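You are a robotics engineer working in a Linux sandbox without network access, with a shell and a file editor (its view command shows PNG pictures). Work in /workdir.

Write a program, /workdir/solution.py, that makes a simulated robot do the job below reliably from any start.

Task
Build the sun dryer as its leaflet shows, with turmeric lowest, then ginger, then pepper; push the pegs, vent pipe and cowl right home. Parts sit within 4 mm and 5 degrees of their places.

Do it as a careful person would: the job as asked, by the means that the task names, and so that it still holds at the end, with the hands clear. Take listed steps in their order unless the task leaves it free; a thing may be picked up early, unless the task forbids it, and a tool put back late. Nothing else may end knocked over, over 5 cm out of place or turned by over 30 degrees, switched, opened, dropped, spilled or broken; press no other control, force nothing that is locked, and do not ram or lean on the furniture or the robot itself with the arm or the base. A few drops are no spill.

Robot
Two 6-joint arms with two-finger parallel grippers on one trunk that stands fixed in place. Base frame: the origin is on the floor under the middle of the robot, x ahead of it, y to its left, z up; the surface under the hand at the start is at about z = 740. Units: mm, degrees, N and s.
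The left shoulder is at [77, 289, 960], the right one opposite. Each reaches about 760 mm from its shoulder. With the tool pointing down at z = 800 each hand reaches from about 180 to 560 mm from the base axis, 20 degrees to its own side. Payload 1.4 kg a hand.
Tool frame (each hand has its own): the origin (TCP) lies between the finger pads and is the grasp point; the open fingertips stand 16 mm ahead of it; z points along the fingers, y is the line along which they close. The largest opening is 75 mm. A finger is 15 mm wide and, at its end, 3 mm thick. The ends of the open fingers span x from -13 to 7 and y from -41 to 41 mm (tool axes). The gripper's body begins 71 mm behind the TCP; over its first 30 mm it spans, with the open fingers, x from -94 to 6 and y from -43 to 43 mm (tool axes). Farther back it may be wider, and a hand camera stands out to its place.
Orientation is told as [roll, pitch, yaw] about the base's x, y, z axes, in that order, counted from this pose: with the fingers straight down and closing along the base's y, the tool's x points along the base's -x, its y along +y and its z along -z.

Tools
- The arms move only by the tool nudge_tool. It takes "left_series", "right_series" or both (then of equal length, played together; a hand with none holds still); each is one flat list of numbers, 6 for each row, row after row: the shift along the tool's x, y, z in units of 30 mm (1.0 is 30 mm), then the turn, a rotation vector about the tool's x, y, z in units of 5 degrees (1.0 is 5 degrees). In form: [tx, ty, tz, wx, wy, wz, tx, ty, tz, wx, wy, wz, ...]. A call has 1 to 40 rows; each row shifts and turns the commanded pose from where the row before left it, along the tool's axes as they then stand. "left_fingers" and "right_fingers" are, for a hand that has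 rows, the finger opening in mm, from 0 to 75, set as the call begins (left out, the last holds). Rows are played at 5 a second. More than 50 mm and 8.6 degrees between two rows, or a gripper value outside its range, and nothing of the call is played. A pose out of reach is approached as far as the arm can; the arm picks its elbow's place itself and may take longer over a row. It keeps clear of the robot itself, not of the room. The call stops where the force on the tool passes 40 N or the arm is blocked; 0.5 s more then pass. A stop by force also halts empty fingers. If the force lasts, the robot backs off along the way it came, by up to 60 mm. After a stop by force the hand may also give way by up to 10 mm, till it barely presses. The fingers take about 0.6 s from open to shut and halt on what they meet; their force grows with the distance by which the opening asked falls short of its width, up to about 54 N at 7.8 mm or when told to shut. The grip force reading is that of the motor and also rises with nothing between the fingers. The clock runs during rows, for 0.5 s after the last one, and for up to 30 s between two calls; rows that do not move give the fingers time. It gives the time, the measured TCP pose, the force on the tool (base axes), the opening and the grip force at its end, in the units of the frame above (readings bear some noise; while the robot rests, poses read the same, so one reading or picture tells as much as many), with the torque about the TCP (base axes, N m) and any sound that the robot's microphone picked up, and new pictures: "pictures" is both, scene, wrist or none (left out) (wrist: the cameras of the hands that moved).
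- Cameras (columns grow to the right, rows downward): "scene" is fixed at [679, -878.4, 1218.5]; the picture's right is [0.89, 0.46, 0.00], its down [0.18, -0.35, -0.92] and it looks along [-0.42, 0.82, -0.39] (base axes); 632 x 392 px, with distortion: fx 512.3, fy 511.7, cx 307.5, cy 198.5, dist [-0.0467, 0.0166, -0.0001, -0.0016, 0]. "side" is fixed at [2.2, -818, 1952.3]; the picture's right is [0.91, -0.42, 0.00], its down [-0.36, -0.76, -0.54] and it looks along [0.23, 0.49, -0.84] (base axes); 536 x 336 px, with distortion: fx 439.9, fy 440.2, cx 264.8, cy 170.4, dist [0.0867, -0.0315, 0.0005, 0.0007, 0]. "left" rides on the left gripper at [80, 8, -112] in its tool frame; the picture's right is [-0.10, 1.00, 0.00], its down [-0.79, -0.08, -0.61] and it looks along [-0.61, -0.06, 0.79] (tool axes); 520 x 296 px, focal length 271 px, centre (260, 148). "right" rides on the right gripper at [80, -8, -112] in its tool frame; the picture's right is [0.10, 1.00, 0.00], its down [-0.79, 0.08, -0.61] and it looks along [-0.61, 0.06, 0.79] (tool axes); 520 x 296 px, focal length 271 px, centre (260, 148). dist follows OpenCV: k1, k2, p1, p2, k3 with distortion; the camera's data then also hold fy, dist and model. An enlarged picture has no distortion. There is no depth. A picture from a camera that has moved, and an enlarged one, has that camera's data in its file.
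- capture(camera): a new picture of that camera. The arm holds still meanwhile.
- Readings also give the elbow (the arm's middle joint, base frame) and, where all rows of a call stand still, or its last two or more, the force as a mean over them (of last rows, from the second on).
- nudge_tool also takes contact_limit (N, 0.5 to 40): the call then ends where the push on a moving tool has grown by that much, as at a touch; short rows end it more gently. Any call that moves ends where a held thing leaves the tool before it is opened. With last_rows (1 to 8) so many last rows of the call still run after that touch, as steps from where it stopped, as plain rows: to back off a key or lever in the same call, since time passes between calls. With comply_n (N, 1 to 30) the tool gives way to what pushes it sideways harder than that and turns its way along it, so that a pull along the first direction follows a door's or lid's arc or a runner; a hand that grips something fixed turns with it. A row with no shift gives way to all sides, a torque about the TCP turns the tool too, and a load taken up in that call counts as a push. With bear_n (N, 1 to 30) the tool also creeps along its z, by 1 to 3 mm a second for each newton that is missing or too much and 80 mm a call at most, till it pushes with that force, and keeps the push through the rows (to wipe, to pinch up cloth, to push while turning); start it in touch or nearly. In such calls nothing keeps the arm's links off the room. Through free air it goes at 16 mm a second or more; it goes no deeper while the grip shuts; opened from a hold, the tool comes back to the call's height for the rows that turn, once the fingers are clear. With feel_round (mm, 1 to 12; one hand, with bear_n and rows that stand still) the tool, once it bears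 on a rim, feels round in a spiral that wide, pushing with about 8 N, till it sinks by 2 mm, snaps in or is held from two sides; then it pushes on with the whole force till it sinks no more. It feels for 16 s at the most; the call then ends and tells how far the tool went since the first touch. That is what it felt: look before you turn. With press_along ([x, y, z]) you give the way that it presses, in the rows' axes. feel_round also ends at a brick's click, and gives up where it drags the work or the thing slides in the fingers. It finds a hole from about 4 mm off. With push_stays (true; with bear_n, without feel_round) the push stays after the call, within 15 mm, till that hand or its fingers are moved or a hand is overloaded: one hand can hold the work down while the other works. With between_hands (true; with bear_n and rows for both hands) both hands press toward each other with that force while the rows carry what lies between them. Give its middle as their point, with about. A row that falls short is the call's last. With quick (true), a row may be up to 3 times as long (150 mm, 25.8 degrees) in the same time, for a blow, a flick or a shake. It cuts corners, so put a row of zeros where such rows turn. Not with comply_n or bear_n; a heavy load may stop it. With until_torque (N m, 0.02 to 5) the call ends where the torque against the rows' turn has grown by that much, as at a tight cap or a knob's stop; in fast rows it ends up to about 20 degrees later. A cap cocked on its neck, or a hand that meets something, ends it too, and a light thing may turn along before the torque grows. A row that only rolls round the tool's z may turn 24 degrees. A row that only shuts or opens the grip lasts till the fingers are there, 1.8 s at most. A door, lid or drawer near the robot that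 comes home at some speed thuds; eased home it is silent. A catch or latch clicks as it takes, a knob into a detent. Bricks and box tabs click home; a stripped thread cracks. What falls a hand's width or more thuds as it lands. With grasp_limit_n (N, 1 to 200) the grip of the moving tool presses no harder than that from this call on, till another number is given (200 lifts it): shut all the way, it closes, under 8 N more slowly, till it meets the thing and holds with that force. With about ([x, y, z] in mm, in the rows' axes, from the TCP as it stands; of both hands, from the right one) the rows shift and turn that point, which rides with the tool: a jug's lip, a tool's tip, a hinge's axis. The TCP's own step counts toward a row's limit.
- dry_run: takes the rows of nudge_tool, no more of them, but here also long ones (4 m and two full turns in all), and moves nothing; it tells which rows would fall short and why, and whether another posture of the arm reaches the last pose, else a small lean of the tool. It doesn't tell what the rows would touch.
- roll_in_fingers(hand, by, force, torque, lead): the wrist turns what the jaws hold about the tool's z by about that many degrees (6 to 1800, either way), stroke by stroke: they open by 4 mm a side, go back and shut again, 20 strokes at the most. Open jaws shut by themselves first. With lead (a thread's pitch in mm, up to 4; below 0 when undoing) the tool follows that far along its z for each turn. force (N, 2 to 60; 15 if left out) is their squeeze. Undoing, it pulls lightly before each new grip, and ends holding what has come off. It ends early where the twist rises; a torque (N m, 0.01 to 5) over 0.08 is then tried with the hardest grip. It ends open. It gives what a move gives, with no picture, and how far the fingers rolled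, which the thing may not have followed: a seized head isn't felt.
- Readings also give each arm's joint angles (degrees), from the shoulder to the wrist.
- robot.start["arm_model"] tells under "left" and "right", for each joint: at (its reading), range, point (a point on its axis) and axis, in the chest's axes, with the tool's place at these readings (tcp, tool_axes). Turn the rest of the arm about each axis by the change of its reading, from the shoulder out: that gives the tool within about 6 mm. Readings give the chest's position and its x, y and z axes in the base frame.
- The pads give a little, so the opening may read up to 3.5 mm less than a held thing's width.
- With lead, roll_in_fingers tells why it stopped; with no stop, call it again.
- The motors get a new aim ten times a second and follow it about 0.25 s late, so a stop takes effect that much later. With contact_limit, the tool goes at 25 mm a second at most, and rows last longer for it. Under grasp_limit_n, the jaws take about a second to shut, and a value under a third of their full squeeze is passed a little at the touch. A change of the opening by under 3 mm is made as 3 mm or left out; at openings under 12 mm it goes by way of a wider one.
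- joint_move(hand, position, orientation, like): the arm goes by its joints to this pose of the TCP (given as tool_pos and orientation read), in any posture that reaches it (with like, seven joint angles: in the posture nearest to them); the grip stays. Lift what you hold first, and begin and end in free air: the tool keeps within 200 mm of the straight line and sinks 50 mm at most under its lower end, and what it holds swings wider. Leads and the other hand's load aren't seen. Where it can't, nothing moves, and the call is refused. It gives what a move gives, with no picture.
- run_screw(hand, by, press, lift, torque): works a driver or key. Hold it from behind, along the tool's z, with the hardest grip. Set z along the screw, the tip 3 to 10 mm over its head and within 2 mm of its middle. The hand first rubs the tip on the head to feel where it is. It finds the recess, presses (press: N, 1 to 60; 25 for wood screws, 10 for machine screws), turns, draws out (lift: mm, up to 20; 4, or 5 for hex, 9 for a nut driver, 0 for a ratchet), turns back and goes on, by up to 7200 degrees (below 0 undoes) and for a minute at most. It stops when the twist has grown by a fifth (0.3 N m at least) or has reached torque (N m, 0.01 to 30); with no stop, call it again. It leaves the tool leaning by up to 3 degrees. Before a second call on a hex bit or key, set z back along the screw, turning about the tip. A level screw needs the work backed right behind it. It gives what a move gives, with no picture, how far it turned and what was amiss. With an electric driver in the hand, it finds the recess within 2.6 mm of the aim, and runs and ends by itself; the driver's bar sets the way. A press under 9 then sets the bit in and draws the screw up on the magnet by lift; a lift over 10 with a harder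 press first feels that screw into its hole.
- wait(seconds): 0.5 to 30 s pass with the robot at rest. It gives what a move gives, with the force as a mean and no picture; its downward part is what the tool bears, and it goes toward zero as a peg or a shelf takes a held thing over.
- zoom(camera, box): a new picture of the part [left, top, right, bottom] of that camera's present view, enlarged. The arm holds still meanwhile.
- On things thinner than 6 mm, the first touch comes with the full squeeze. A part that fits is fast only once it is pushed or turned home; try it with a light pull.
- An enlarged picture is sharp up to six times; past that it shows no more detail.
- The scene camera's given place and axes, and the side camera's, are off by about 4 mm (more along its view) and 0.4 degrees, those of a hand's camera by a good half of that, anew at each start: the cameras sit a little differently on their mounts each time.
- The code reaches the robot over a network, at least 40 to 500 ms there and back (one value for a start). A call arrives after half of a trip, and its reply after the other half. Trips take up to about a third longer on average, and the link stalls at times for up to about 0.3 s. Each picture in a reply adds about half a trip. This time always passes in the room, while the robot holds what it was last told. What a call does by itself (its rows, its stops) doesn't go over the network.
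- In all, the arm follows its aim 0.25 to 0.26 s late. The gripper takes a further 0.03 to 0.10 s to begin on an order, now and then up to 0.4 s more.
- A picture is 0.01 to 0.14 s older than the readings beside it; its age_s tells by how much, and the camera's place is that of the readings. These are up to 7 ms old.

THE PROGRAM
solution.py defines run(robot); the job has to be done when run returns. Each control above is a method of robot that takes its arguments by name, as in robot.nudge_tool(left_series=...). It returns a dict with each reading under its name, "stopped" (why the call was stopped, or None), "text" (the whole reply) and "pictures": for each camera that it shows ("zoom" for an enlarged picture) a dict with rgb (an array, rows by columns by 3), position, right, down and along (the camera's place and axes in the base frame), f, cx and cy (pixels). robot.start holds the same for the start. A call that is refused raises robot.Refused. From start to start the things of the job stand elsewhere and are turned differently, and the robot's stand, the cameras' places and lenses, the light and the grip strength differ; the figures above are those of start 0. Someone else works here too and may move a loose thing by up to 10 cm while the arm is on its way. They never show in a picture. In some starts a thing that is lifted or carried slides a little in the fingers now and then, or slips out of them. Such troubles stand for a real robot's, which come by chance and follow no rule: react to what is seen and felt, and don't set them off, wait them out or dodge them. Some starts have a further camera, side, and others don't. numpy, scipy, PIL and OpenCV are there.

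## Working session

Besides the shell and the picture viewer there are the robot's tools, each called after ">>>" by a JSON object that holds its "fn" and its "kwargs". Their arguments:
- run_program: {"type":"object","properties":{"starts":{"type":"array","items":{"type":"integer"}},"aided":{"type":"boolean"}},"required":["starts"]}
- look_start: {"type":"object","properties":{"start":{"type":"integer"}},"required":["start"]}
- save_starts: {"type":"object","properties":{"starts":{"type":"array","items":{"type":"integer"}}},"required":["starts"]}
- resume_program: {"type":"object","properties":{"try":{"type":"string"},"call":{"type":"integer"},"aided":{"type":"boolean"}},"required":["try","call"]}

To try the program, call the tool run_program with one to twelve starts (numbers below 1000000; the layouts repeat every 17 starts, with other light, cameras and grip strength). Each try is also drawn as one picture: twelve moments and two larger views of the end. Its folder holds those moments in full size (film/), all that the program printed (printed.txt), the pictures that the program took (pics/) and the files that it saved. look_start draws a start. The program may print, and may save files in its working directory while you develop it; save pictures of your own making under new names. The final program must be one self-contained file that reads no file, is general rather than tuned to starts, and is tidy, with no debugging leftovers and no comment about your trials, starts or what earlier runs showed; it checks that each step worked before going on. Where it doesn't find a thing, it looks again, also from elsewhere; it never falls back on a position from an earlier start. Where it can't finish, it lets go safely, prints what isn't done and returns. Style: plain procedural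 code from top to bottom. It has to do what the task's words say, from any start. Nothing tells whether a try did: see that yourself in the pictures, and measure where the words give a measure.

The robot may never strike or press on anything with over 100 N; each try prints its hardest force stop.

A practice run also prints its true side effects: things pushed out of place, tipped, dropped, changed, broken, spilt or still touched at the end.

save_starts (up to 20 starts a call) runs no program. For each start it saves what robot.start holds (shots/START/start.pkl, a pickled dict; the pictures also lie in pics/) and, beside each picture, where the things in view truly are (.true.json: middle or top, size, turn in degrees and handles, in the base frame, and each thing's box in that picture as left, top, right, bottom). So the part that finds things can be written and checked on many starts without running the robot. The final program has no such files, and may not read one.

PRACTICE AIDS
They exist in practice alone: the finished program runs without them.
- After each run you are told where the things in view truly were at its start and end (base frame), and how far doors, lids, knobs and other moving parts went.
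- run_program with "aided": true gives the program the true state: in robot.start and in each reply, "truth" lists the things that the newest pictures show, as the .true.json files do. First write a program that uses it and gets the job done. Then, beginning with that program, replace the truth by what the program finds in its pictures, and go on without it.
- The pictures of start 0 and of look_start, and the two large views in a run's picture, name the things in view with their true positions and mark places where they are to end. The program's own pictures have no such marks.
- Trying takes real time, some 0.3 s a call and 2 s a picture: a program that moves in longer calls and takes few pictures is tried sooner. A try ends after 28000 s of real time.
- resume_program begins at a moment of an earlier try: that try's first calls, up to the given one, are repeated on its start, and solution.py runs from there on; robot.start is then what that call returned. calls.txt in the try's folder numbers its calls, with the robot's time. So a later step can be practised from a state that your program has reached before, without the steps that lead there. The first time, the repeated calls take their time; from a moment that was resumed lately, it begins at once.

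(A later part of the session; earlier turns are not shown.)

```bash
cd /workdir; cat src/50_finding* src/60_plan*
```

```text
# ---------------------------------------------------------------- finding things on the bench

MAP_CORNER, MAP_SIZE = np.array([130.0, -660.0]), np.array([690, 1320])  # the part of the bench that is searched
POOR_MATCH, FAIR_MATCH, SURE_MATCH = 0.35, 0.55, 0.72
# How materials look against the bare bench (lightness, red over blue, red over green, roughness), and the spread.
SHADES = {'table': ((-0.03, 0, 0, 0.03), (0.2, 0.06, 0.04, 0.25)), 'paper': ((0, 0.05, 0.04, 0), (0.35, 0.08, 0.05, 1)),
          'slate': ((-0.62, -0.04, 0.01, 0), (0.25, 0.06, 0.04, 1)), 'black': ((-1, 0, 0.02, 0), (0.35, 0.09, 0.05, 1)),
          'pine': ((-0.25, 0.36, 0.15, 0), (0.55, 0.12, 0.05, 1)), 'teak': ((-0.55, 0.56, 0.31, 0), (0.45, 0.18, 0.08, 1)),
          'peg': ((-0.62, 0.18, 0.18, 0), (0.3, 0.12, 0.09, 1)), 'metal': ((-0.1, -0.01, 0.01, 0.22), (0.45, 0.06, 0.04, 0.1))}
NO_CLUE = 0.2  # the likeness that speaks neither for nor against a thing
FLIPS = np.concatenate([turn(axis, [90, 180, 270]) for axis in 'xyz'])
SPICES = {'turmeric': (-0.38, 0.45, 0.27), 'ginger': (-0.26, 0.2, 0.07), 'pepper': (-0.64, 0.02, 0)}


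def revisit(picture):
    """Puts the arms' states back to what they were for a picture."""
    for hand in HANDS:
        set_state(hand, picture['state'][hand])


def open_pixels(picture, leave_out):
    """Where a picture shows the map's part of the bench and nothing that is known, and those points of the bench."""
    revisit(picture)
    scene, small = stage(picture['camera'], leave_out), np.array(picture['size']) // 4
    rays = rays_through(picture, (np.indices(small).T.reshape(-1, 2) + 0.5) * picture['size'] / small - 0.5)
    eye = inv(scene['to_camera'])
    points = rays * ((eye[2, 3] - TABLE) / np.maximum(-rays @ eye[2, :3], 1e-3))[:, None]
    hidden = np.isfinite(cast(scene['solids'], rays, 0, False)[0]) | behind_balls(points, scene['balls'])
    shown = cv2.erode((~hidden & (rays @ eye[2, :3] < -0.1)).reshape(small[::-1]).astype(np.uint8), np.ones((3, 3)))
    return shown > 0, apply(eye, points).reshape(*small[::-1], 3)


def shades(picture, shown, points):
    """Each pixel's colour against that of the bare bench, whose shading is fitted as a smooth surface."""
    colours = layer(picture, 'log') @ np.array([[0.33, 1, 1], [0.34, 0, -1], [0.33, -1, 0]], np.float32)
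    small = cv2.resize(colours, shown.shape[::-1], interpolation=cv2.INTER_AREA)
    u, v = np.meshgrid(np.linspace(-1, 1, shown.shape[1]), np.linspace(-1, 1, shown.shape[0]))
    terms = np.dstack([np.ones_like(u), u, v, u * u, u * v, v * v])
    bench = shown & (np.abs(points[..., 0] - 410) < 220) & (np.abs(points[..., 1]) < 560)
    if bench.sum() < 100:
        return None
    values, basis = small[bench], terms[bench]
    pale = values[values[:, 0] - values[:, 1] >= np.median(values[:, 0] - values[:, 1])]
    fit = np.outer(np.eye(6)[0], np.median(pale, 0))
    for _ in range(4):
        weights = np.exp(-0.5 * (((values - basis @ fit) / (0.12, 0.04, 0.03)) ** 2).sum(1))
        fit = np.linalg.solve((basis.T * weights) @ basis + np.diag([1e-6] + [3] * 5), (basis.T * weights) @ values)
    colours -= cv2.resize((terms @ fit).astype(np.float32), picture['size'])
    light = colours[..., 0]
    roughness = np.sqrt(np.maximum(cv2.blur(light ** 2, (7, 7)) - cv2.blur(light, (7, 7)) ** 2, 0))
    return np.dstack([colours, np.minimum(roughness, 0.3)])


def likeness(colours, material):
    mean, deviation = np.array(SHADES[material], np.float32)
    return np.exp(-0.5 * np.square((colours - mean) / deviation) @ np.ones(4, np.float32))


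def bench_views(pictures, leave_out=()):
    """For each picture, how much its pixels look like each material, where it counts, and its camera's matrix."""
    views = []
    for picture in pictures:
        shown, points = open_pixels(picture, leave_out)
        if picture.get('shades') is None:
            picture['shades'] = shades(picture, shown, points)
        if picture['shades'] is not None:
            K = np.array([[picture['f'], 0, picture['cx'] - 0.5], [0, picture['f'], picture['cy'] - 0.5], [0, 0, 1]])
            views.append(dict(shades=picture['shades'], matrix=K @ inv(pose(picture['eye']))[:3],
                              shown=cv2.resize(shown.astype(np.float32), picture['size'])))
    return views


def material_map(views, material, height, cell, unseen=0.1):
    """How much each cell of the bench's map looks like a material at a height, from 0 to 1, in the views that show it."""
    rows, columns = (MAP_SIZE // cell).tolist()
    cells = np.array([[0, cell, MAP_CORNER[0]], [cell, 0, MAP_CORNER[1]], [0, 0, TABLE + height], [0, 0, 1]])
    total = np.zeros((rows, columns, 2), np.float32) + np.float32((0.5 * unseen, 0.5))
    for view in views:
        if material not in view:
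            view[material] = np.dstack([likeness(view['shades'], material) * view['shown'], view['shown']])
        total += cv2.warpPerspective(view[material], view['matrix'] @ cells, (columns, rows),
                                     flags=cv2.INTER_LINEAR | cv2.WARP_INVERSE_MAP)
    return total[..., 0] / total[..., 1]


def stencils(model, rest, cell):
    """What a resting thing shows from above, with the bench around it: for each material, a mask for each height."""
    side = 3 * (2 * int((np.linalg.norm(apply(rest, model['corners'])[:, :2], axis=1).max() + 12) / cell) + 3)
    points = (np.indices((side, side)).reshape(2, -1).T - (side - 1) / 2) * cell / 3
    depth, material, _ = cast([(model, shift(z=5000) @ turn('x', 180) @ rest)],
                              np.column_stack([points * (1, -1) / 5000, np.ones(len(points))]))
    bare = np.isinf(depth)
    level = np.round((5000 - np.minimum(depth, 5000)) / (4 * cell)) * 4 * cell
    away = cv2.distanceTransform(bare.reshape(side, side).astype(np.uint8), cv2.DIST_L2, 3).ravel() * cell / 3
    areas = {name: (away > 2) & (away < 12) if name == 'table' else material == MATERIALS.index(name) for name in SHADES}
    return {name: {height: np.float32((area & (level == height)).reshape(side // 3, 3, -1, 3).sum((1, 3)) / area.sum())
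                   for height in np.unique(level[area])} for name, area in areas.items() if area.sum() > 0.02 * (~bare).sum()}


def candidates(views, kind, rest, count):
    """The poses on the bench where the views' colours best suit a thing, with their scores."""
    model = MODELS[kind]
    cell, step = (6, 6) if model['radius'] > 100 else (3, 6) if model['radius'] > 50 else (2, 15)
    layers = [[(material_map(views, material, height, cell), mask) for height, mask in masks.items()]
              for material, masks in stencils(model, rest, cell).items()]
    side, best, yaws = len(layers[0][0][1]), np.zeros(MAP_SIZE // cell), np.zeros(MAP_SIZE // cell)
    for yaw in range(0, (1, 360, 180)[model['turns']] if abs(rest[2, 2]) > 0.99 else 360, step):
        spin = cv2.getRotationMatrix2D(((side - 1) / 2,) * 2, yaw, 1)
        shares = [sum(cv2.filter2D(image, -1, cv2.warpAffine(mask, spin, (side, side))) for image, mask in parts) for parts in layers]
        score = np.prod(shares, 0)
        yaws[score > best] = yaw
        best = np.maximum(best, score)
    found = []
    for _ in range(count):
        at = np.unravel_index(best.argmax(), best.shape)
        found.append((shift(*(MAP_CORNER + cell * np.array(at)), TABLE) @ turn('z', yaws[at]) @ rest, best[at] ** (1 / len(layers))))
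        cv2.circle(best, (int(at[1]), int(at[0])), int(12 / cell) + 3, 0, -1)
    return found


def study_stored(pictures, name):
    """Fits a thing to earlier pictures in turn. Gives its mean match, counted down where few of them show it."""
    matches = []
    for picture in pictures:
        revisit(picture)
        matches += study(picture, [name]).values()
    return np.sum(sorted(matches)[-3:]) / (min(len(matches), 3) + 0.25)


def by_sight(pictures, name):
    """The pictures that show a thing, those with the most of it first; and how much of its edges they show."""
    worths = []
    for picture in pictures:
        revisit(picture)
        samples = edge_samples(picture, model_of(name), relative(name, picture['eye'])[0], stage(picture['camera'], [name]), 100)
        worths.append(samples['weight'].sum())
    return [pictures[k] for k in np.argsort(worths)[::-1] if worths[k] > 4], sum(worths)


def resting_places(pictures, name):
    """Poses on the bench where a thing may rest, the likeliest first, each with its covariance."""
    views, model, places = bench_views(pictures), model_of(name), []
    for T, _ in sorted([found for rest in REST_POSES[KIND[name]] for found in candidates(views, KIND[name], rest, 6)],
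                       key=lambda found: -found[1]):
        flipped = model['turns'] == 2 and T[:3, 0] @ pose(name)[:3, 0] < 0
        places.append([(like, level_spread(name, like, 3 + model['radius'] / 12, 6))
                       for like in lookalikes(name, T @ turn('z', 180 * flipped))])
    return places


def colour_clue(picture, material):
    """How much each pixel speaks for a material and not for a known thing, and how far away the known things are."""
    revisit(picture)
    scene, small = stage(picture['camera']), np.array(picture['size']) // 2
    rays = rays_through(picture, (np.indices(small).T.reshape(-1, 2) + 0.5) * picture['size'] / small - 0.5)
    depth, known, _ = cast(scene['solids'], rays)
    depth = np.where(behind_balls(rays * 2000, scene['balls']), 0, np.minimum(depth, 2000))
    depth, known = [cv2.resize(np.float32(values.reshape(small[::-1])), picture['size'], interpolation=cv2.INTER_NEAREST)
                    for values in (depth, known)]
    rival = np.max([likeness(picture['shades'], other) * cv2.dilate(np.uint8(known == MATERIALS.index(other)), np.ones((5, 5)))
                    for other in SHADES if other != 'table'], 0)
    odds = np.log((likeness(picture['shades'], material) + 0.08) / (np.maximum(rival, NO_CLUE) + 0.08))
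    return dict(picture=picture, to_camera=scene['to_camera'], odds=odds, depth=cv2.erode(depth, np.ones((3, 3))))


def skin(model, count):
    """Points spread evenly over those faces of a model that are of its main material, from its middle; and their normals."""
    grid, views = (np.arange(3000)[:, None] * (0.7549, 0.5698) % 1 * 2 - 1) * model['radius'], []
    rays = np.column_stack([grid / 5000, np.ones(len(grid))])
    for view in np.concatenate([turn('x', [0, 90, 180, 270]), turn('y', [90, 270])]):
        depth, material, normal = cast([(model, shift(z=5000) @ view @ shift(*-model['middle']))], rays)
        points = rays * np.minimum(depth, 1e4)[:, None] - (0, 0, 5000)
        views.append(np.column_stack([points @ view[:3, :3], normal @ view[:3, :3], material]))
    found = np.stack(views, 1).reshape(-1, 7)
    return np.hsplit(found[found[:, 6] == model['materials'][0]][:count, :6], 2)


def coverage(clues, poses, points, normals, mm):
    """For each pose of a skin, how much it covers of what speaks for it, with the clues blurred by some mm."""
    total = np.minimum(apply(poses, points)[..., 2].min(1) - TABLE, 0) / 30
    for clue in clues:
        T = clue['to_camera'] @ poses
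        seen, blur = apply(T, points), 0.5 + mm * clue['picture']['f'] / max(np.median(T[:, 2, 3]), 150)
        facing = -((normals @ np.swapaxes(T[:, :3, :3], 1, 2)) * seen).sum(2) / np.linalg.norm(seen, axis=2)
        values = sample(np.dstack([cv2.GaussianBlur(clue['odds'], (0, 0), blur), clue['depth']]), project(clue['picture'], seen))
        total += (values[..., 0] * np.maximum(facing, 0) * (seen[..., 2] < values[..., 1] + 3)).mean(1)
    return total


def fallen_places(pictures, name, last):
    """Poses of any kind, about the last one known, that cover a thing's colour in the pictures; each with its covariance."""
    model, count, found = model_of(name), 3000, []
    middle, (points, normals) = apply(last, model['middle'])[0], skin(model, 160)
    clues = [colour_clue(picture, model['solids'][0][0]) for picture in pictures[:18] if picture.get('shades') is not None]
    for lean in (0.15, 0.5, 0.5, 2, 2, 2, 2):
        poses = from_twist(np.column_stack([middle + RNG.normal(0, 35 + 20 * lean, (count, 3)), RNG.normal(0, lean, (count, 3))]))
        poses[:, :3, :3] = poses[:, :3, :3] @ last[:3, :3]
        heights = RNG.random(count) ** 2 * max(apply(last, model['corners'])[:, 2].min() - TABLE, 35)
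        poses[:, 2, 3] += TABLE + heights - apply(poses, points)[..., 2].min(1)
        for mm in np.geomspace(25, 1.5, 18):
            scores = coverage(clues, poses, points, normals, mm / 5)
            best = poses[np.argsort(-scores)[:40]]
            steps = RNG.normal(0, mm, (400, 6)) * np.repeat([0.8, 1.4 / model['radius']], 3) * RNG.random((400, 1))
            parents = np.concatenate([best[(40 * RNG.random(400 - 10 * len(FLIPS)) ** 2).astype(int)], *[best[0] @ FLIPS] * 10])
            poses = np.concatenate([best, parents @ from_twist(steps)])
        upside_down = name in PANELS and poses[0, 2, 2] < 0
        found.append((scores.max(), poses[0] @ turn('x', 180 * upside_down) @ shift(*-model['middle'])))
        log('   fallen', lean, scores.max(), tw(poses[0]))  # DEV
    for _, T in sorted(found, key=lambda place: -place[0])[:3]:
        yield [(like, without_spin(name, spread(3, 200 / model['radius']))) for like in lookalikes(name, T)]


def find(name, pictures):
    """Searches stored pictures for a thing: at rest on the bench or, if it was lost, in any pose. Tells whether it was found."""
    lost = name in W['nodes']
    if not lost:
        put(name, None, np.eye(4), np.eye(6))
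    now, before, results = dict(state=dict(W['state'])), (W['x'], W['P'], W['nodes'][name]), []
    for likes in itertools.chain(resting_places(pictures, name), fallen_places(pictures, name, pose(name)) if lost else ()):
        for T, cov in likes:
            W['x'], W['P'] = before[0].copy(), before[1].copy()
            put(name, None, T, cov)
            shown, worth = by_sight(pictures, name)
            match = study_stored(shown[:4], name)
            results.append((match + 0.1 * np.log(worth + 1), match, W['x'], W['P'], W['nodes'][name], shown[4:]))
            log('   candidate', name, tw(pose(name)), match, worth)  # DEV
        W['x'], W['P'], W['nodes'][name] = before
        if max(result[1] for result in results) > SURE_MATCH:
            break
    results = [result for result in results if result[1] > FAIR_MATCH]
    if results:
        _, _, W['x'], W['P'], W['nodes'][name], others = max(results, key=lambda result: result[0])
        study_stored(others, name)
        W['things'].append(name)
    elif not lost:
        del W['nodes'][name]
    revisit(now)
    return bool(results)


def name_trays(pictures, names):
    """Tells trays that have just been found apart by the colour of their contents."""
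    now, colours = dict(state=dict(W['state'])), {name: [np.zeros(4)] for name in names}
    inside = np.array([(x, y, 5.0) for x in range(-45, 46, 6) for y in range(-27, 28, 6)])
< truncated lines 245-250 >
... shown])
    revisit(now)
    log('   trays', {name: np.mean(colours[name], 0) for name in names})  # DEV
    order = min(itertools.permutations(names), key=lambda order: sum(
        np.square((np.mean(colours[seen], 0)[:3] - SPICES[name]) * (1, 2, 3)).sum() for name, seen in zip(names, order)))
    W['nodes'].update(zip(names, [W['nodes'][seen] for seen in order]))


def note_bench(pictures):
    """Notes the outline of the bare bench, and boxes around what stands on it and is no part of the job."""
    now, views = dict(state=dict(W['state'])), bench_views(pictures)
    revisit(now)
    bare = cv2.erode(np.uint8(material_map(views, 'table', 0, 3) > 0.6), np.ones((5, 5)))
    corners = cv2.convexHull(cv2.findNonZero(bare))
    W['bench'] = ConvexHull(MAP_CORNER + 3 * corners[:, 0, ::-1]).equations
    strange, W['unseen'] = cv2.erode(cv2.fillConvexPoly(np.zeros_like(bare), corners, 1), np.ones((21, 21)), borderValue=0), []
    for low, high in ((0, 35), (45, 120)):
        strange = cv2.morphologyEx(strange & (material_map(views, 'table', low, 3, 1.0) < 0.45), cv2.MORPH_OPEN, np.ones((4, 4)))
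        for column, row, columns, rows, _ in cv2.connectedComponentsWithStats(strange)[2][1:]:
            (x0, y0), (x1, y1) = MAP_CORNER + 3 * np.array([(row - 1, column - 1), (row + rows, column + columns)])
            W['unseen'].append((x0, x1, y0, y1, 0, TABLE + high, 0))
# ---------------------------------------------------------------- clearance

ROOM = [(-200, 1000, -1500, 1500, 0, TABLE, 0), (850, 1000, -1500, 1500, 0, 2000, 0)]  # the bench and the wall
ARM_BALLS = ((0, [(0, 0, -70, 50), (10, 0, -10, 55)]),
             (1, [(0, 0, z, 38) for z in (60, 110, 160, 210)] + [(0, 0, 264, 52)]),
             (2, [(x, 0, 60, 38) for x in (30, 75, 120, 165, 205)] + [(245, 0, 60, 46)]),
             (3, [(35, 0, 40, 40), (74, 0, 40, 44)]),
             (5, [(-44, 0, -170, 38), (-44, 0, -135, 34), (-44, 0, -105, 36), (-76, 0, -100, 20), (86, 0, -122, 27)]
              + [(x, 0, -123, 15) for x in (-5, 13, 31, 49, 67)]))
PARK = np.array([-35.0, -10, 85, 70, 90, 0])
TRAVEL_ROOM = 16.0
JOINT_WEIGHTS = np.array([1, 1, 1, 0.6, 0.5, 0.35])


def arm_balls(hand, q):
    """Centres and radii of the balls that stand for an arm, down to its gripper's body."""
    frames = link_frames(hand, q, pose('mount ' + hand))
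    centres = [apply(frames[link], np.array(balls)[:, :3]) for link, balls in ARM_BALLS]
    return np.concatenate(centres, -2), np.array([ball[3] for _, balls in ARM_BALLS for ball in balls], float)


def gripper_balls(gap):
    """Balls (x, y, z, radius) that stand for the fingers and their guide, in the tool's frame."""
    balls = [(-60, 13, -52, 13), (-83, 13, -60, 12)]
    for z in (14.5, 10, 4, -3, -11, -20, -31, -47):
        front, radius = np.interp(z, (-37, 16), (-45, -5)), np.interp(z, (-59, -37, 16), (27, 20, 3)) / 2
        balls += [(x, radius, z, radius) for x in np.linspace(front + radius, 7 - radius, 3)]
    balls = np.array(balls) + (0, gap / 2, 0, 0)
    guide = [(x, y, -76, 19) for x in (-80, -56, -32, -8) for y in (12, 34 + gap / 4)]
    balls = np.vstack([balls, guide])
    return np.vstack([balls, balls * (1, -1, 1, 1)])


def load_balls(name, T):
    """Small balls over the outline of a thing that has the pose T."""
    points = []
    for limits in model_of(name)['boxes']:
        low, high, inset = limits[0:6:2] + 3, limits[1:6:2] - 3, 0.2 * limits[6] * np.array([1, 1, 0])
        points += itertools.product(*[np.linspace(a, b, int(np.ceil(max(b - a - 5, 0) / 26)) + 1)
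                                      for a, b in zip(low + inset, high - inset)])
    return np.column_stack([apply(T, points), np.full(len(points), 3.0)])


def thing_boxes(name, T):
    return [(T, limits, 0.0) for limits in model_of(name)['boxes']]


def obstacles(hand, leave_out=(), other_arm=True):
    """What a hand must keep clear of, as (frame, limits, padding)."""
    found = [(np.eye(4), np.array(limits, float), 0.0) for limits in ROOM + W['unseen']]
    for name in W['things']:
        if name not in leave_out:
            found += thing_boxes(name, pose(name))
    other = OTHER[hand]
    q = true_joints(other) if other_arm else PARK
    centres, radii = arm_balls(other, q)
    found += [(shift(*centre), np.zeros(7), radius + 15) for centre, radius in zip(centres, radii)]
    tool = link_frames(other, q, pose('mount ' + other))[5]
    return found + [(tool, np.array([-90, 5, -55, 55, -90, 10, 0.0]), 15.0)]


def gaps_to(centres, radii, boxes):
    """For each set of balls (N, K, 3), the least distance to the boxes, up to 40 mm."""
    least = np.full(len(centres), 40.0)
    if not len(centres):
        return least
    centres = centres.astype(np.float32)
    low, high = centres.min(0) - radii[:, None] - 40, centres.max(0) + radii[:, None] + 40
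    for T, limits, padding in boxes:
        half = (limits[1:6:2] - limits[0:6:2]) / 2
        middle, extent = apply(T, limits[0:6:2] + half)[0], np.abs(T[:3, :3]) @ half + padding
        near = ((low < middle + extent) & (high > middle - extent)).all(1)
        if near.any():
            beyond = np.abs((centres[:, near] - middle.astype(np.float32)) @ T[:3, :3].astype(np.float32))
            beyond = np.maximum(beyond - (half - limits[6] * np.array([1, 1, 0])).astype(np.float32), 0)
            across = np.maximum(np.hypot(beyond[..., 0], beyond[..., 1]) - limits[6], 0)
            least = np.minimum(least, (np.hypot(across, beyond[..., 2]) - radii[near]).min(1) - padding)
    return least


def joints_for(hand, T):
    return solve_joints(hand, T, pose('mount ' + hand))


def tool_at(hand, q):
    return link_frames(hand, q, pose('mount ' + hand))[5]


def joint_room(hand, q):
    """Degrees to the nearest joint limit; negative out of reach."""
    both = np.stack([q, q - W['x'][W['arms'][hand]][:6]])
    return np.nan_to_num(np.minimum(both - JOINT_MIN, JOINT_MAX - both).min(-1).min(0), nan=-99)


def clearance(hand, q, balls, boxes, least_room=0):
    """Least distance (mm) of an arm, with the given balls on its tool, from the boxes and from itself; -99 out of reach."""
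    result = np.full(len(q), -99.0)
    reached = np.flatnonzero(joint_room(hand, q) > least_room)
    for part in np.array_split(reached, len(reached) // 400 + 1):
        arm, radii = arm_balls(hand, q[part])
        centres = np.concatenate([arm, apply(tool_at(hand, q[part]), balls[:, :3])], 1)
        radii = np.r_[radii + 3, balls[:, 3]]
        outer = np.r_[19, np.arange(25, len(radii), 5)]
        own = np.linalg.norm(centres[:, outer, None] - arm[:, None, :12], axis=-1) - radii[outer, None] - radii[:12]
        result[part] = np.minimum(gaps_to(centres[:, 2:], radii[2:], boxes), own.min((1, 2), initial=40))
    return result


# ---------------------------------------------------------------- paths

def leg_is_free(hand, a, b, ends, balls, boxes, upright, narrow):
    """Whether the straight way in joint space is clear; within narrow (mm) of the path's ends, their own room will do."""
    q = np.linspace(a, b, int(np.linalg.norm((b - a) * JOINT_WEIGHTS) / 1.2) + 3)
    tool = tool_at(hand, q)
    if upright is not None and (tool[:, 2, :3] @ upright).min() < np.cos(np.radians(9)):
        return False
    need = np.min([room - 0.7 + 0.12 * np.maximum(np.linalg.norm(tool[:, :3, 3] - at, axis=1) - narrow, 0) for at, room in ends], 0)
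    most = min(TRAVEL_ROOM, 4 + 0.06 * np.linalg.norm(ends[0][0] - ends[1][0]))
    return (clearance(hand, q, balls, boxes, -20) > np.minimum(need, most)).all()


def sample_stops(hand, start, goal, upright, count, wide):
    """Joint angles for possible stops on the way: above and behind both ends, and scattered between them."""
    ends = tool_at(hand, np.array([start, goal]))
    raised = (shift(z=np.array([15, 30, 50, 75, 100, 130, 160.0]))[:, None] @ ends).reshape(-1, 4, 4)
    backed = (ends @ shift(z=-np.array([20, 40, 70.0]))[:, None]).reshape(-1, 4, 4)
    T = tool_at(hand, start + (goal - start) * np.clip(RNG.uniform(-0.4, 1.4, (count, 1)), 0, 1))
    size = wide * RNG.uniform(0.2, 1, (count, 1))
    if upright is None:
        lean = RNG.normal(0, 0.3, (count, 3)) * size
    else:
        lean = np.cross(T[:, :3, :3] @ upright, (0, 0, 1))
    T[:, :3, :3] = (turn('z', RNG.normal(0, 25, count) * size[:, 0])[:, :3, :3] @ Rotation.from_rotvec(lean).as_matrix()
                    @ T[:, :3, :3])
    T[:, :3, 3] += np.column_stack([RNG.normal(0, 70, (count, 2)), RNG.uniform(-20, 220, count)]) * size
    return joints_for(hand, np.concatenate([raised, backed, T]))


def way_out(hand, q, room, balls, boxes):
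    """Joint angles of the stops on a short, straight way from a tight spot into the open, if there is one."""
    T, distances = tool_at(hand, q), np.arange(6, 170, 6.0)
    directions = np.vstack([(0, 0, 1), -T[:3, 2], turn('z', np.arange(0, 360, 45.0))[:, :3, :3] @ (0.9, 0, 0.43)])
    stops = joints_for(hand, shift(*(distances[:, None, None] * directions).T) @ T)
    rooms = clearance(hand, stops.reshape(-1, 6), balls, boxes).reshape(len(directions), -1)
    works = (np.minimum.accumulate(rooms, 1) > room - 1) & (rooms > TRAVEL_ROOM + 6)
    costs = np.where(works, np.outer([1, 1.2] + [2] * 8, distances), np.inf)
    direction, count = np.unravel_index(costs.argmin(), costs.shape)
    return [q, *stops[direction, count::-6][::-1]] if works.any() else [q]


def search_way(hand, start, goal, balls, boxes, upright):
    """Joint angles of the stops of a clear way through sampled poses, or None."""
    rooms = clearance(hand, np.array([start, goal]), balls, boxes, -20)
    ends = list(zip(tool_at(hand, np.array([start, goal]))[:, :3, 3], rooms))
    if leg_is_free(hand, start, goal, ends, balls, boxes, upright, 0):
        return [start, goal]
    for count, wide, narrow in ((120, 1.0, 0), (300, 1.0, 40), (400, 1.6, 90)):
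        stops = sample_stops(hand, start, goal, upright, count, wide)
        room = clearance(hand, stops, balls, boxes)
        keep = (room > TRAVEL_ROOM + 6) | ((np.arange(len(stops)) < 20) & (room > rooms.min() - 1))
        stops = np.vstack([start, goal, stops[keep & (joint_room(hand, stops) > 1)][:130]])
        lengths = np.linalg.norm((stops[:, None] - stops) * JOINT_WEIGHTS, axis=2) ** 2 / 25 + 8
        free, failures = set(), np.zeros(len(stops))
        for _ in range(120):
            total, before = dijkstra(lengths + 4 * (failures[:, None] + failures), indices=1, return_predecessors=True)
            if np.isinf(total[0]):
                break
            route = [0]
            while route[-1] != 1:
                route.append(before[route[-1]])
            for a, b in zip(route, route[1:]):
                if (a, b) not in free and not leg_is_free(hand, stops[a], stops[b], ends, balls, boxes, upright, narrow):
                    lengths[a, b] = lengths[b, a] = np.inf
                    failures[[a, b]] += 1
                    break
                free.add((a, b))
                lengths[a, b] = lengths[b, a] = min(lengths[a, b], 8)
            else:
                return list(stops[route])
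    return None


def find_path(hand, start, goal, balls, boxes, upright=None):
    """Joint angles of the stops of a clear way, or None. upright is a tool direction that has to stay up."""
    rooms = clearance(hand, np.array([start, goal]), balls, boxes, -20)
    if joint_room(hand, goal) < -1 or rooms[1] < -3:
        return None
    ends = list(zip(tool_at(hand, np.array([start, goal]))[:, :3, 3], rooms))
    if leg_is_free(hand, start, goal, ends, balls, boxes, upright, 80 * (np.linalg.norm(ends[0][0] - ends[1][0]) < 80)):
        return [start, goal]
    first, last = [way_out(hand, q, room, balls, boxes) if room < TRAVEL_ROOM + 3 else [q] for q, room in zip((start, goal), rooms)]
    middle = search_way(hand, first[-1], last[-1], balls, boxes, upright)
    if middle is None:
        return None
    stops, path = first[1:] + middle[1:-1] + last[::-1], [start]
    while stops:
        skip = next((k for k in range(len(stops) - 1, 0, -1) if leg_is_free(hand, path[-1], stops[k], ends, balls, boxes, upright, 0)), 0)
        path, stops = path + [stops[skip]], stops[skip + 1:]
    return path


# ---------------------------------------------------------------- grasps

def grasp_table(points, across, tilts, width, play, bite=10):
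    """Tool poses on a thing: the fingers close along its axis `across`, lean about it and reach `bite` past a point.

    Each point comes with a cost; play is the room beside each open finger."""
    poses, costs = [], []
    for (x, y, z, cost), tilt, flip in itertools.product(points, tilts, (0, 180)):
        poses.append(shift(x, y, z) @ turn('z', 90 * (across == 'x')) @ turn('y', tilt) @ turn('z', flip) @ DOWN
                     @ shift(z=bite - 16))
        costs.append(cost + abs(tilt) / 30)
    return dict(poses=np.array(poses), costs=np.array(costs), widths=np.full(len(poses), width),
                openings=np.full(len(poses), width + 2 * play))


def join_grasps(*tables):
    return {key: np.concatenate([table[key] for table in tables]) for key in tables[0]}


SPINS = turn('z', np.arange(0, 360, 15.0))
PANEL_GRASPS = grasp_table([(x, 0, 124 - depth, abs(x) / 10 + cost) for x in (-54, -36, -18, 0, 18, 36, 54)
                            for depth, cost in ((26, 0), (16, 1.5), (8, 3), (4, 5), (0, 8))], 'y', range(-84, 85, 6), 6, 4)
GRASPS = {
    'side': join_grasps(
        grasp_table([(0, y, z, abs(y) / 8 + (z - 122) / 6) for y in (-8, 0, 8) for z in (122, 134, 146)]
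                    + [(0, -40, 113, 8), (0, 40, 113, 8)], 'x', range(-90, 91, 5), 16, 7),
        grasp_table([(0, 0, 140, 8), (0, 0, 146, 10)], 'y', range(-65, 66, 5), 36, 7, 6)),
    'back': PANEL_GRASPS, 'pane': PANEL_GRASPS,
    'tray': grasp_table([(x, -45.7, z, abs(x) / 15 + (z - 12) / 2) for x in range(-48, 49, 12) for z in (12, 14)],
                        'y', range(-48, 49, 6), 6.6, 4, 4),
    'roof': grasp_table([(0, 0, z, z - 20) for z in (20, 22, 24)], 'y', range(0, 46, 5), 38, 7, 6),
    'peg': join_grasps(
        grasp_table([(x, 0, z, z + (-10 - x) / 3) for x in (-10, -13) for z in (0, 1.5, 3)], 'y', range(-60, 61, 5), 14, 6, 4.5),
        *[grasp_table([(-9, 0, 0, 12)], 'x', (-tilt, tilt), 18, 3.5, -1 - 4.95 * np.cos(np.radians(tilt - 45)))
          for tilt in range(20, 71, 5)]),  # by the head's two ends, with the fingertips just short of the shaft
    'pipe': grasp_table([(0, 0, z, abs(z - 40) / 4) for z in (24, 34, 40, 45)], 'y', range(0, 181, 5), 29.2, 7, 7),
    'cowl': grasp_table([(0, 0, 17, 0)], 'y', range(0, 66, 5), 48, 7, 8)}
GRASPS['roof'] = join_grasps(*[dict(GRASPS['roof'], poses=spin @ GRASPS['roof']['poses']) for spin in SPINS[:12]])
ALIKE = {'side': np.eye(4)[None], 'back': SPINS[::12], 'pane': SPINS[::12], 'tray': SPINS[::12], 'roof': SPINS[::12],
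         'peg': turn('x', np.arange(0, 360, 90.0)), 'pipe': SPINS, 'cowl': SPINS}  # turns that leave a part as it was
```

```bash
cd /workdir; cat dev/hooks.py dev/t_snap.py dev/g.sh dev/ed.py dev/few.py dev/x.py; ls runs | tail -20; df -h . | tail -1
```

```text
# ---- dev hooks
import os as _os,pickle as _pk,time as _tm,json as _js,glob as _gl
np.set_printoptions(precision=2,suppress=True,linewidth=170)
DEV=dict(log=None,calls=0,truth=[],t=0,pics=0,t0=_tm.time())
_NAME={'slate dryer base':'base','dryer side':'side','black back panel':'back','turmeric tray':'turmeric','ginger tray':'ginger','pepper tray':'pepper','framed front pane':'pane','glazed dryer roof':'roof','roof peg':'peg','black vent pipe':'pipe','vent cowl':'cowl','panel holder':'holder','sun dryer leaflet':'leaflet'}
def log(*a):
    s=' '.join(f'{x:.2f}' if isinstance(x,float) else str(x) for x in a)
    if DEV['log']: DEV['log'].write(s+'\n');DEV['log'].flush()
    elif DEV.get('echo'): print(s)
def tw(T): return np.round(to_twist(T)*[1,1,1,57.3,57.3,57.3],2)
def note_fit(picture,name,fit):
    d=apart(relative(name,picture['eye'])[0],fit['pose'])
    log(f"      fit {picture['camera']} f{picture['f']:.0f} {name} m{fit['match']:.2f} n{fit['worth']:.0f} w{fit['width']:.1f} d{d[0]:.1f}mm {d[1]:.1f}deg")
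class Proxy:
    def __init__(s,r): s.r=r;s.start=r.start;s.Refused=r.Refused;DEV['truth']=r.start.get('truth',[])
    def __getattr__(s,k):
        f=getattr(s.r,k)
        def g(**a):
            r=f(**a);DEV['calls']+=1;DEV['t']=r.get('time_s',DEV['t']);DEV['reply']=r
            if r.get('truth'): DEV['truth']=r['truth']
            h=[h for h in HANDS if h+'_series' in a]
            o=f"  [{DEV['calls']}] {DEV['t']:.0f}s {k}"
            if h:
                h=h[0];rows=np.reshape(a[h+'_series'],(-1,6))
                o+=f" {h} n{len(rows)} {np.linalg.norm(rows[:,:3],axis=1).sum()*30:.1f}mm pos{r[h+'_tool_pos']} F{r.get(h+'_mean force',r[h+'_ft_force'])} gap{r[h+'_finger_gap']} g{r[h+'_finger_force']}"
            o+=' '+' '.join(f'{x}={y}' for x,y in a.items() if not x.endswith('_series'))
            if r.get('stopped'): o+=' STOPPED '+str(r['stopped'])
            extra=[l for l in r['text'].splitlines() if not l.startswith(('time_s','left_','right_','chest','left joints','right joints'))]
            if extra and k not in('zoom','capture'): o+=' || '+' '.join(extra)[:400]
            log(o);return r
        return g
def dev_start(robot):
    DEV['log']=open('log.txt','w');DEV['s']=int(_os.getcwd().split('start')[-1].split('_')[0]);return Proxy(robot)
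def checkpoint(tag):
    d={k:v for k,v in W.items() if k not in('robot','layers','pictures')}
    _pk.dump((d,DEV['calls']),open(f"ck_{DEV['calls']:04d}_{tag.replace(' ','')}.pkl",'wb'));log('== checkpoint',tag,'call',DEV['calls'],f"cpu {_tm.process_time():.0f} wall {_tm.time()-DEV['t0']:.0f}")
def restore(path):
    d,DEV['calls']=_pk.load(open(path,'rb'));W.update(d)
def _tpose(t):
    n=_NAME[t['name']];c=t['centre'];T=shift(c[0],c[1],t['foot_top_z'][0])@turn('z',t['yaw'])
    if n=='side': return T@shift(-5)
    if n=='leaflet': return T@turn('z',90)@shift(-96.5)@REST_POSES[n][0]
    return T@REST_POSES[KIND.get(n,n)][0]
def dev_layout(s):
    th={}
    for f in sorted(_gl.glob(f'/workdir/shots/{s%17}/pics/*.true.json')):
        for t in _js.load(open(f))['things']:
            if t['name'] in _NAME: th[(t['name'],tuple(t['centre']))]=t
    out={}
    for t in sorted(th.values(),key=lambda t:-t['centre'][1]):
        n=_NAME[t['name']]
        if n in('side','peg'): n+=' 2' if n+' 1' in out else ' 1'
        out[n]=_tpose(t)
    if 'holder' not in out: out['holder']=out['side 1']@inv(IN_HOLDER['side 1'])
    return out
def log_truth(name):
    """true middle of a thing against the estimate, in the dryer's axes"""
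    c=apply(pose(name),model_of(name)['middle'])[0]
    L=[t for t in DEV['truth'] if _NAME.get(t['name'])==name.split()[0]]
    if not L: return
    t=min(L,key=lambda t:np.linalg.norm(t['centre']-c));B=pose('base')
    log('    truth',name,'in base',apply(inv(B),t['centre'])[0],'est',apply(inv(B),c)[0],'yaw',t['yaw'],'est',round(heading(pose(name)),1),'tilt',t.get('tilt'),t['foot_top_z'],t['size'])
def note_picture(picture,names):
    if not DEV['log'] or not picture or picture.get('noted'): return
    picture['noted']=1;_os.makedirs('snap',exist_ok=True)
    d={k:v for k,v in W.items() if k not in('robot','layers','pictures')}
    picture.setdefault('call',DEV['calls']);k=picture['call']
    while _os.path.exists(f'snap/{k}.pkl'): k=str(k)+'b'
    _pk.dump((d,picture,list(names)),open(f'snap/{k}.pkl','wb'));log('    snap',k)
def note_survey(pictures):
    if DEV['log'] and not _os.path.exists('survey.pkl'):
        _pk.dump(({k:v for k,v in W.items() if k not in('robot','layers')},[{k:v for k,v in p.items() if k!='shades'} for p in pictures],DEV['truth']),open('survey_done.pkl','wb'))
def dev_end():
    checkpoint('end');print('setbacks',W['setbacks'],'cpu',round(_tm.process_time()))
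def note_seek(name,pictures):
    if DEV['log'] and name in W['nodes'] and DEV.setdefault('seeks',{}).setdefault(name,0)<2:
        DEV['seeks'][name]+=1
        _pk.dump(({k:v for k,v in W.items() if k not in('robot','layers')},[{k:v for k,v in p.items() if k!='shades'} for p in pictures],DEV['truth'],name),open(f"seek_{DEV['calls']:04d}_{name.replace(' ','')}.pkl",'wb'))
        log('  SEEK',name,[(t['centre'],t['yaw'],t['tilt'],t['foot_top_z']) for t in DEV['truth'] if _NAME.get(t['name'])==name.split()[0]])
from tools import *
run=sys.argv[1];ims=[];lab=[]
for k in sys.argv[2:]:
    raw=k.endswith('r');k=k.rstrip('r')
    d,pic,names=pickle.load(open(f'/workdir/runs/{run}/snap/{k}.pkl','rb'));W.clear();W.update(d)
    s=620/pic['rgb'].shape[1]
    ims.append(cv2.resize((255*(pic['rgb']/255.)**.7).astype(np.uint8),None,fx=s,fy=s,interpolation=cv2.INTER_CUBIC) if raw else overlay(pic,None,s,.7));lab.append(k)
sheet(ims,2,labels=lab)
#!/bin/bash
# usage: g.sh run [from] [to]
sed -n "${2:-1},${3:-99999}{=;p}" /workdir/runs/$1/log.txt | paste -d: - - | grep -E "${P:-SETBACK|PLAN|place|  grip|result|held misfit|pinch|home\?}" | sed -E 's/np.float64\(([0-9]+\.[0-9]{2})[0-9e-]*\)/\1/g; s/ +/ /g' | cut -c1-${C:-150}
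import glob
def sub(p,a,b):
    p=glob.glob('/workdir/src/'+p.replace('.py','')+'*')[0];s=open(p).read();assert s.count(a)==1,(p,s.count(a),a);open(p,'w').write(s.replace(a,b))
MOST_SETBACKS=5
# fault injection: my own program opens its fingers early in a carry
DEV['drop']=set()
_travel=travel
def let_fall(name,hand,path):
    R=DEV['rng'];q=np.vstack([np.linspace(a,b,60) for a,b in zip(path,path[1:])]);P=tool_at(hand,q)[:,:3,3]
    d=np.r_[0,np.cumsum(np.linalg.norm(np.diff(P,axis=0),axis=1))];s=R.uniform(0,70)
    at=lambda x:np.array([q[min(np.searchsorted(d,v),len(q)-1)] for v in x])
    follow(hand,at(np.linspace(0,s,int(s/15)+2)));follow(hand,at(s+np.array([12,26,40])),W['state'][hand]['gap']+7);set_fingers(hand,0)
    log('DROPPED',name,s,outline(name)[:,2].min()-TABLE);raise Setback('let fall')
def travel(hand,path,gap=None):
    name=W['held'][hand]
    if name in DEV['drop']: DEV['drop'].discard(name);let_fall(name,hand,path)
    _travel(hand,path,gap)
def build():
    DEV['rng']=np.random.default_rng(DEV['s']);W['unseen']=[OVER_BENCH,OVER_BACK];survey(('base',)+STEPS)
    W['homes']={n:s['home'] for n,s in plan_steps().items()};DEV['drop']=set(STEPS)
    L=[['pane','cowl','side 1','pipe'],['back','peg 1','side 1','cowl'],['side 1','pipe','pane','peg 2'],['side 2','cowl','back','pipe']][DEV['s']%4]
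    for name in L:
        try: move(name,choose_plan(name))
        except Setback as p: log('SETBACK',name,p)
        free_hands();P=survey_pictures(0)
        if name not in W['things']:
            seek(name,P);log('FOUND',name,name in W['things']);log_truth(name)
            if name not in W['things']: c=pose(name)[:3,3];W['unseen'].append((c[0]-110,c[0]+110,c[1]-110,c[1]+110,0,TABLE+(150 if name in IN_HOLDER else 30),0))
_sp=site_pose
def site_pose(name,site):
    try: return _sp(name,site)
    except KeyError: return pose('base')@site['seat']
035_start112
035_start115
036_start120
036_start121
036_start122
036_start123
036_start124
036_start125
036_start126
036_start127
037_start128
038_start128
039_start129
039_start132
039_start136
039_start137
039_start138
039_start140
039_start142
039_start143
/dev/vda        252G   12G   71G  14% /
```

```bash
cd /workdir; for s in 129 136 137 138 140 142 143; do echo == $s; P='result (turm|ging|pepp)|truth (turm|ging|pepp)|held misfit|lead' C=130 dev/g.sh 039_start$s | grep -E -B2 -A1 'result (turm|ging|pepp)' | grep -v '^--' | grep -v lead| cut -c1-120; done | head -90
```

```text
== 129
993: held misfit 1.06 0.36
1010: result turmeric [1. 0.79] (0.83, 0.43)
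1011: truth turmeric in base [ 6.26 -0.66 58.7 ] est [-0.76 0.51 58.86] yaw -157.00 est 23.00 tilt 0 [790.0, 808.0] [141
1143: held misfit 0.30 0.17
1170: result ginger [0.71 0.83] (0.38, 0.13)
1171: truth ginger in base [ 7.09 -0.97 90.72] est [ 0.33 0.27 90.89] yaw 24.00 est -156.60 tilt 0 [822.0, 840.0] [141.0
1300: held misfit 1.03 0.53
1324: result pepper [0.95 0.85] (0.96, 0.13)
1325: truth pepper in base [ 6.96 -2.07 122.63] est [ 0.07 -0.59 122.97] yaw -156.00 est 23.50 tilt 0 [854.0, 872.0] [14
== 136
824: held misfit 2.10 1.64
848: result turmeric [0.98 0.98] (1.00, 0.69)
849: truth turmeric in base [ 0.29 3.32 58.61] est [ 0.74 -0.53 59.21] yaw 82.00 est -98.00 tilt 0 [790.0, 808.0] [141.0
974: held misfit 0.85 0.44
1000: result ginger [0.77 0.69] (0.89, 0.33)
1001: truth ginger in base [ 0.41 2.15 90.75] est [ 0.79 -0.78 91.18] yaw -97.00 est -97.60 tilt 0 [822.0, 840.0] [141.0
1126: held misfit 0.82 0.37
1147: result pepper [0.93 0.96] (2.29, 0.51)
1148: truth pepper in base [ 1.65 1.54 122.87] est [ 1.46 -2.11 123.43] yaw -97.00 est -97.20 tilt 0 [854.0, 872.0] [141
== 137
942: held misfit 0.81 0.14
961: result turmeric [0.89 0.89] (1.99, 0.12)
962: truth turmeric in base [ 4.49 -8.8 58.91] est [ 1.31 -1.62 59.14] yaw 70.00 est -110.60 tilt 0 [790.0, 808.0] [141.
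1087: held misfit 0.75 0.49
1115: result ginger [0.85 0.77] (1.67, 0.44)
1116: truth ginger in base [ 2.31 -8.58 90.89] est [-1.36 -1.1 91.02] yaw -110.00 est -110.30 tilt 0 [822.0, 840.0] [141
1434: held misfit 1.55 0.68
1458: result pepper [0.92 0.93] (3.01, 0.36)
1459: truth pepper in base [ 1.52 -9.85 122.95] est [ -1.22 -2.83 123.26] yaw -111.00 est -110.90 tilt 0 [854.0, 872.0] 
== 138
807: held misfit 1.40 0.85
826: result turmeric [0.95 0.82] (2.16, 0.26)
827: truth turmeric in base [ 0.51 -6.28 58.91] est [ 0.01 -2.19 59.15] yaw 87.00 est -92.50 tilt 0 [790.0, 808.0] [141.
955: held misfit 1.70 0.40
979: result ginger [0.75 0.84] (4.05, 0.45)
980: truth ginger in base [ 0.55 -8.29 90.86] est [-0.05 -4.11 91.15] yaw -92.00 est -92.40 tilt 0 [822.0, 840.0] [141.0
1097: held misfit 1.27 0.48
1118: result ginger [0.77 0.75] (1.57, 0.30)
1119: truth ginger in base [-0.01 -4.43 90.79] est [-1.24 -0.56 90.97] yaw -92.00 est -92.40 tilt 0 [822.0, 840.0] [141.
1246: held misfit 1.68 0.06
1267: result pepper [0.93 0.91] (1.80, 0.10)
1268: truth pepper in base [ 2.18 -6.17 122.83] est [ 0.68 -1.84 123.11] yaw 87.00 est -92.40 tilt 0 [854.0, 872.0] [141
== 140
924: held misfit 1.53 0.20
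937: result turmeric [0.88 0.97] (1.62, 0.09)
938: truth turmeric in base [548. -26.71 7.57] est [546.94 -24.82 7.52] yaw -156.00 est 23.40 tilt 0 [740.0, 758.0] [141
1053: held misfit 1.38 0.29
1071: result turmeric [0.85] (2.36, 0.62)
1072: truth turmeric in base [ 1.64 -4.48 58.33] est [-0.58 -2.15 59.52] yaw 83.00 est -97.20 tilt 0 [790.0, 808.0] [141
1192: held misfit 1.91 0.58
1212: result ginger [0.8 0.85] (1.91, 0.32)
1213: truth ginger in base [ 4.09 -4.11 90.19] est [ 1.49 -1.8 90.19] yaw -97.00 est 82.50 tilt 0 [822.0, 840.0] [141.0,
1329: held misfit 1.24 0.22
1351: result pepper [0.89 0.91] (0.93, 0.19)
1352: truth pepper in base [ 2.74 -3.01 122.62] est [ -0.09 -0.7 123.04] yaw 83.00 est -97.40 tilt 0 [854.0, 872.0] [141
== 142
1166: held misfit 1.57 0.10
1185: result turmeric [0.86 0.95] (1.62, 0.26)
1186: truth turmeric in base [ 0.18 0.99 58.69] est [ 0.79 -0.98 58.85] yaw -34.00 est -34.10 tilt 0 [790.0, 808.0] [141
1315: held misfit 0.62 0.89
1335: result ginger [0.79 0.85] (0.59, 0.50)
1336: truth ginger in base [ 0.3 2.69 90.8 ] est [ 0.34 0.98 91.12] yaw -34.00 est 146.10 tilt 0 [822.0, 840.0] [141.0, 
1459: held misfit 2.09 0.25
1480: result pepper [0.93 0.96] (2.16, 0.53)
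1481: truth pepper in base [ 0.86 0.47 123.22] est [ 0.85 -0.86 123.17] yaw -34.00 est -33.80 tilt 0 [854.0, 872.0] [141
== 143
809: held misfit 1.67 1.61
828: result turmeric [0.91 0.97] (0.42, 0.35)
829: truth turmeric in base [ 1.31 0.62 58.72] est [-0.49 0.3 58.92] yaw -12.00 est -12.20 tilt 0 [790.0, 808.0] [141.0,
953: held misfit 1.32 0.76
974: result ginger [0.8 0.86] (0.88, 0.49)
975: truth ginger in base [ 2.57 -0.28 90.46] est [ 0.5 -0.55 90.46] yaw -12.00 est -12.00 tilt 0 [822.0, 840.0] [141.0,
1103: held misfit 0.72 0.51
1127: result pepper [0.92 0.94] (1.36, 0.42)
1128: truth pepper in base [ 3.54 -0.06 122.19] est [ 1.3 -0.29 122.4 ] yaw -12.00 est -12.10 tilt 0 [854.0, 872.0] [141
```

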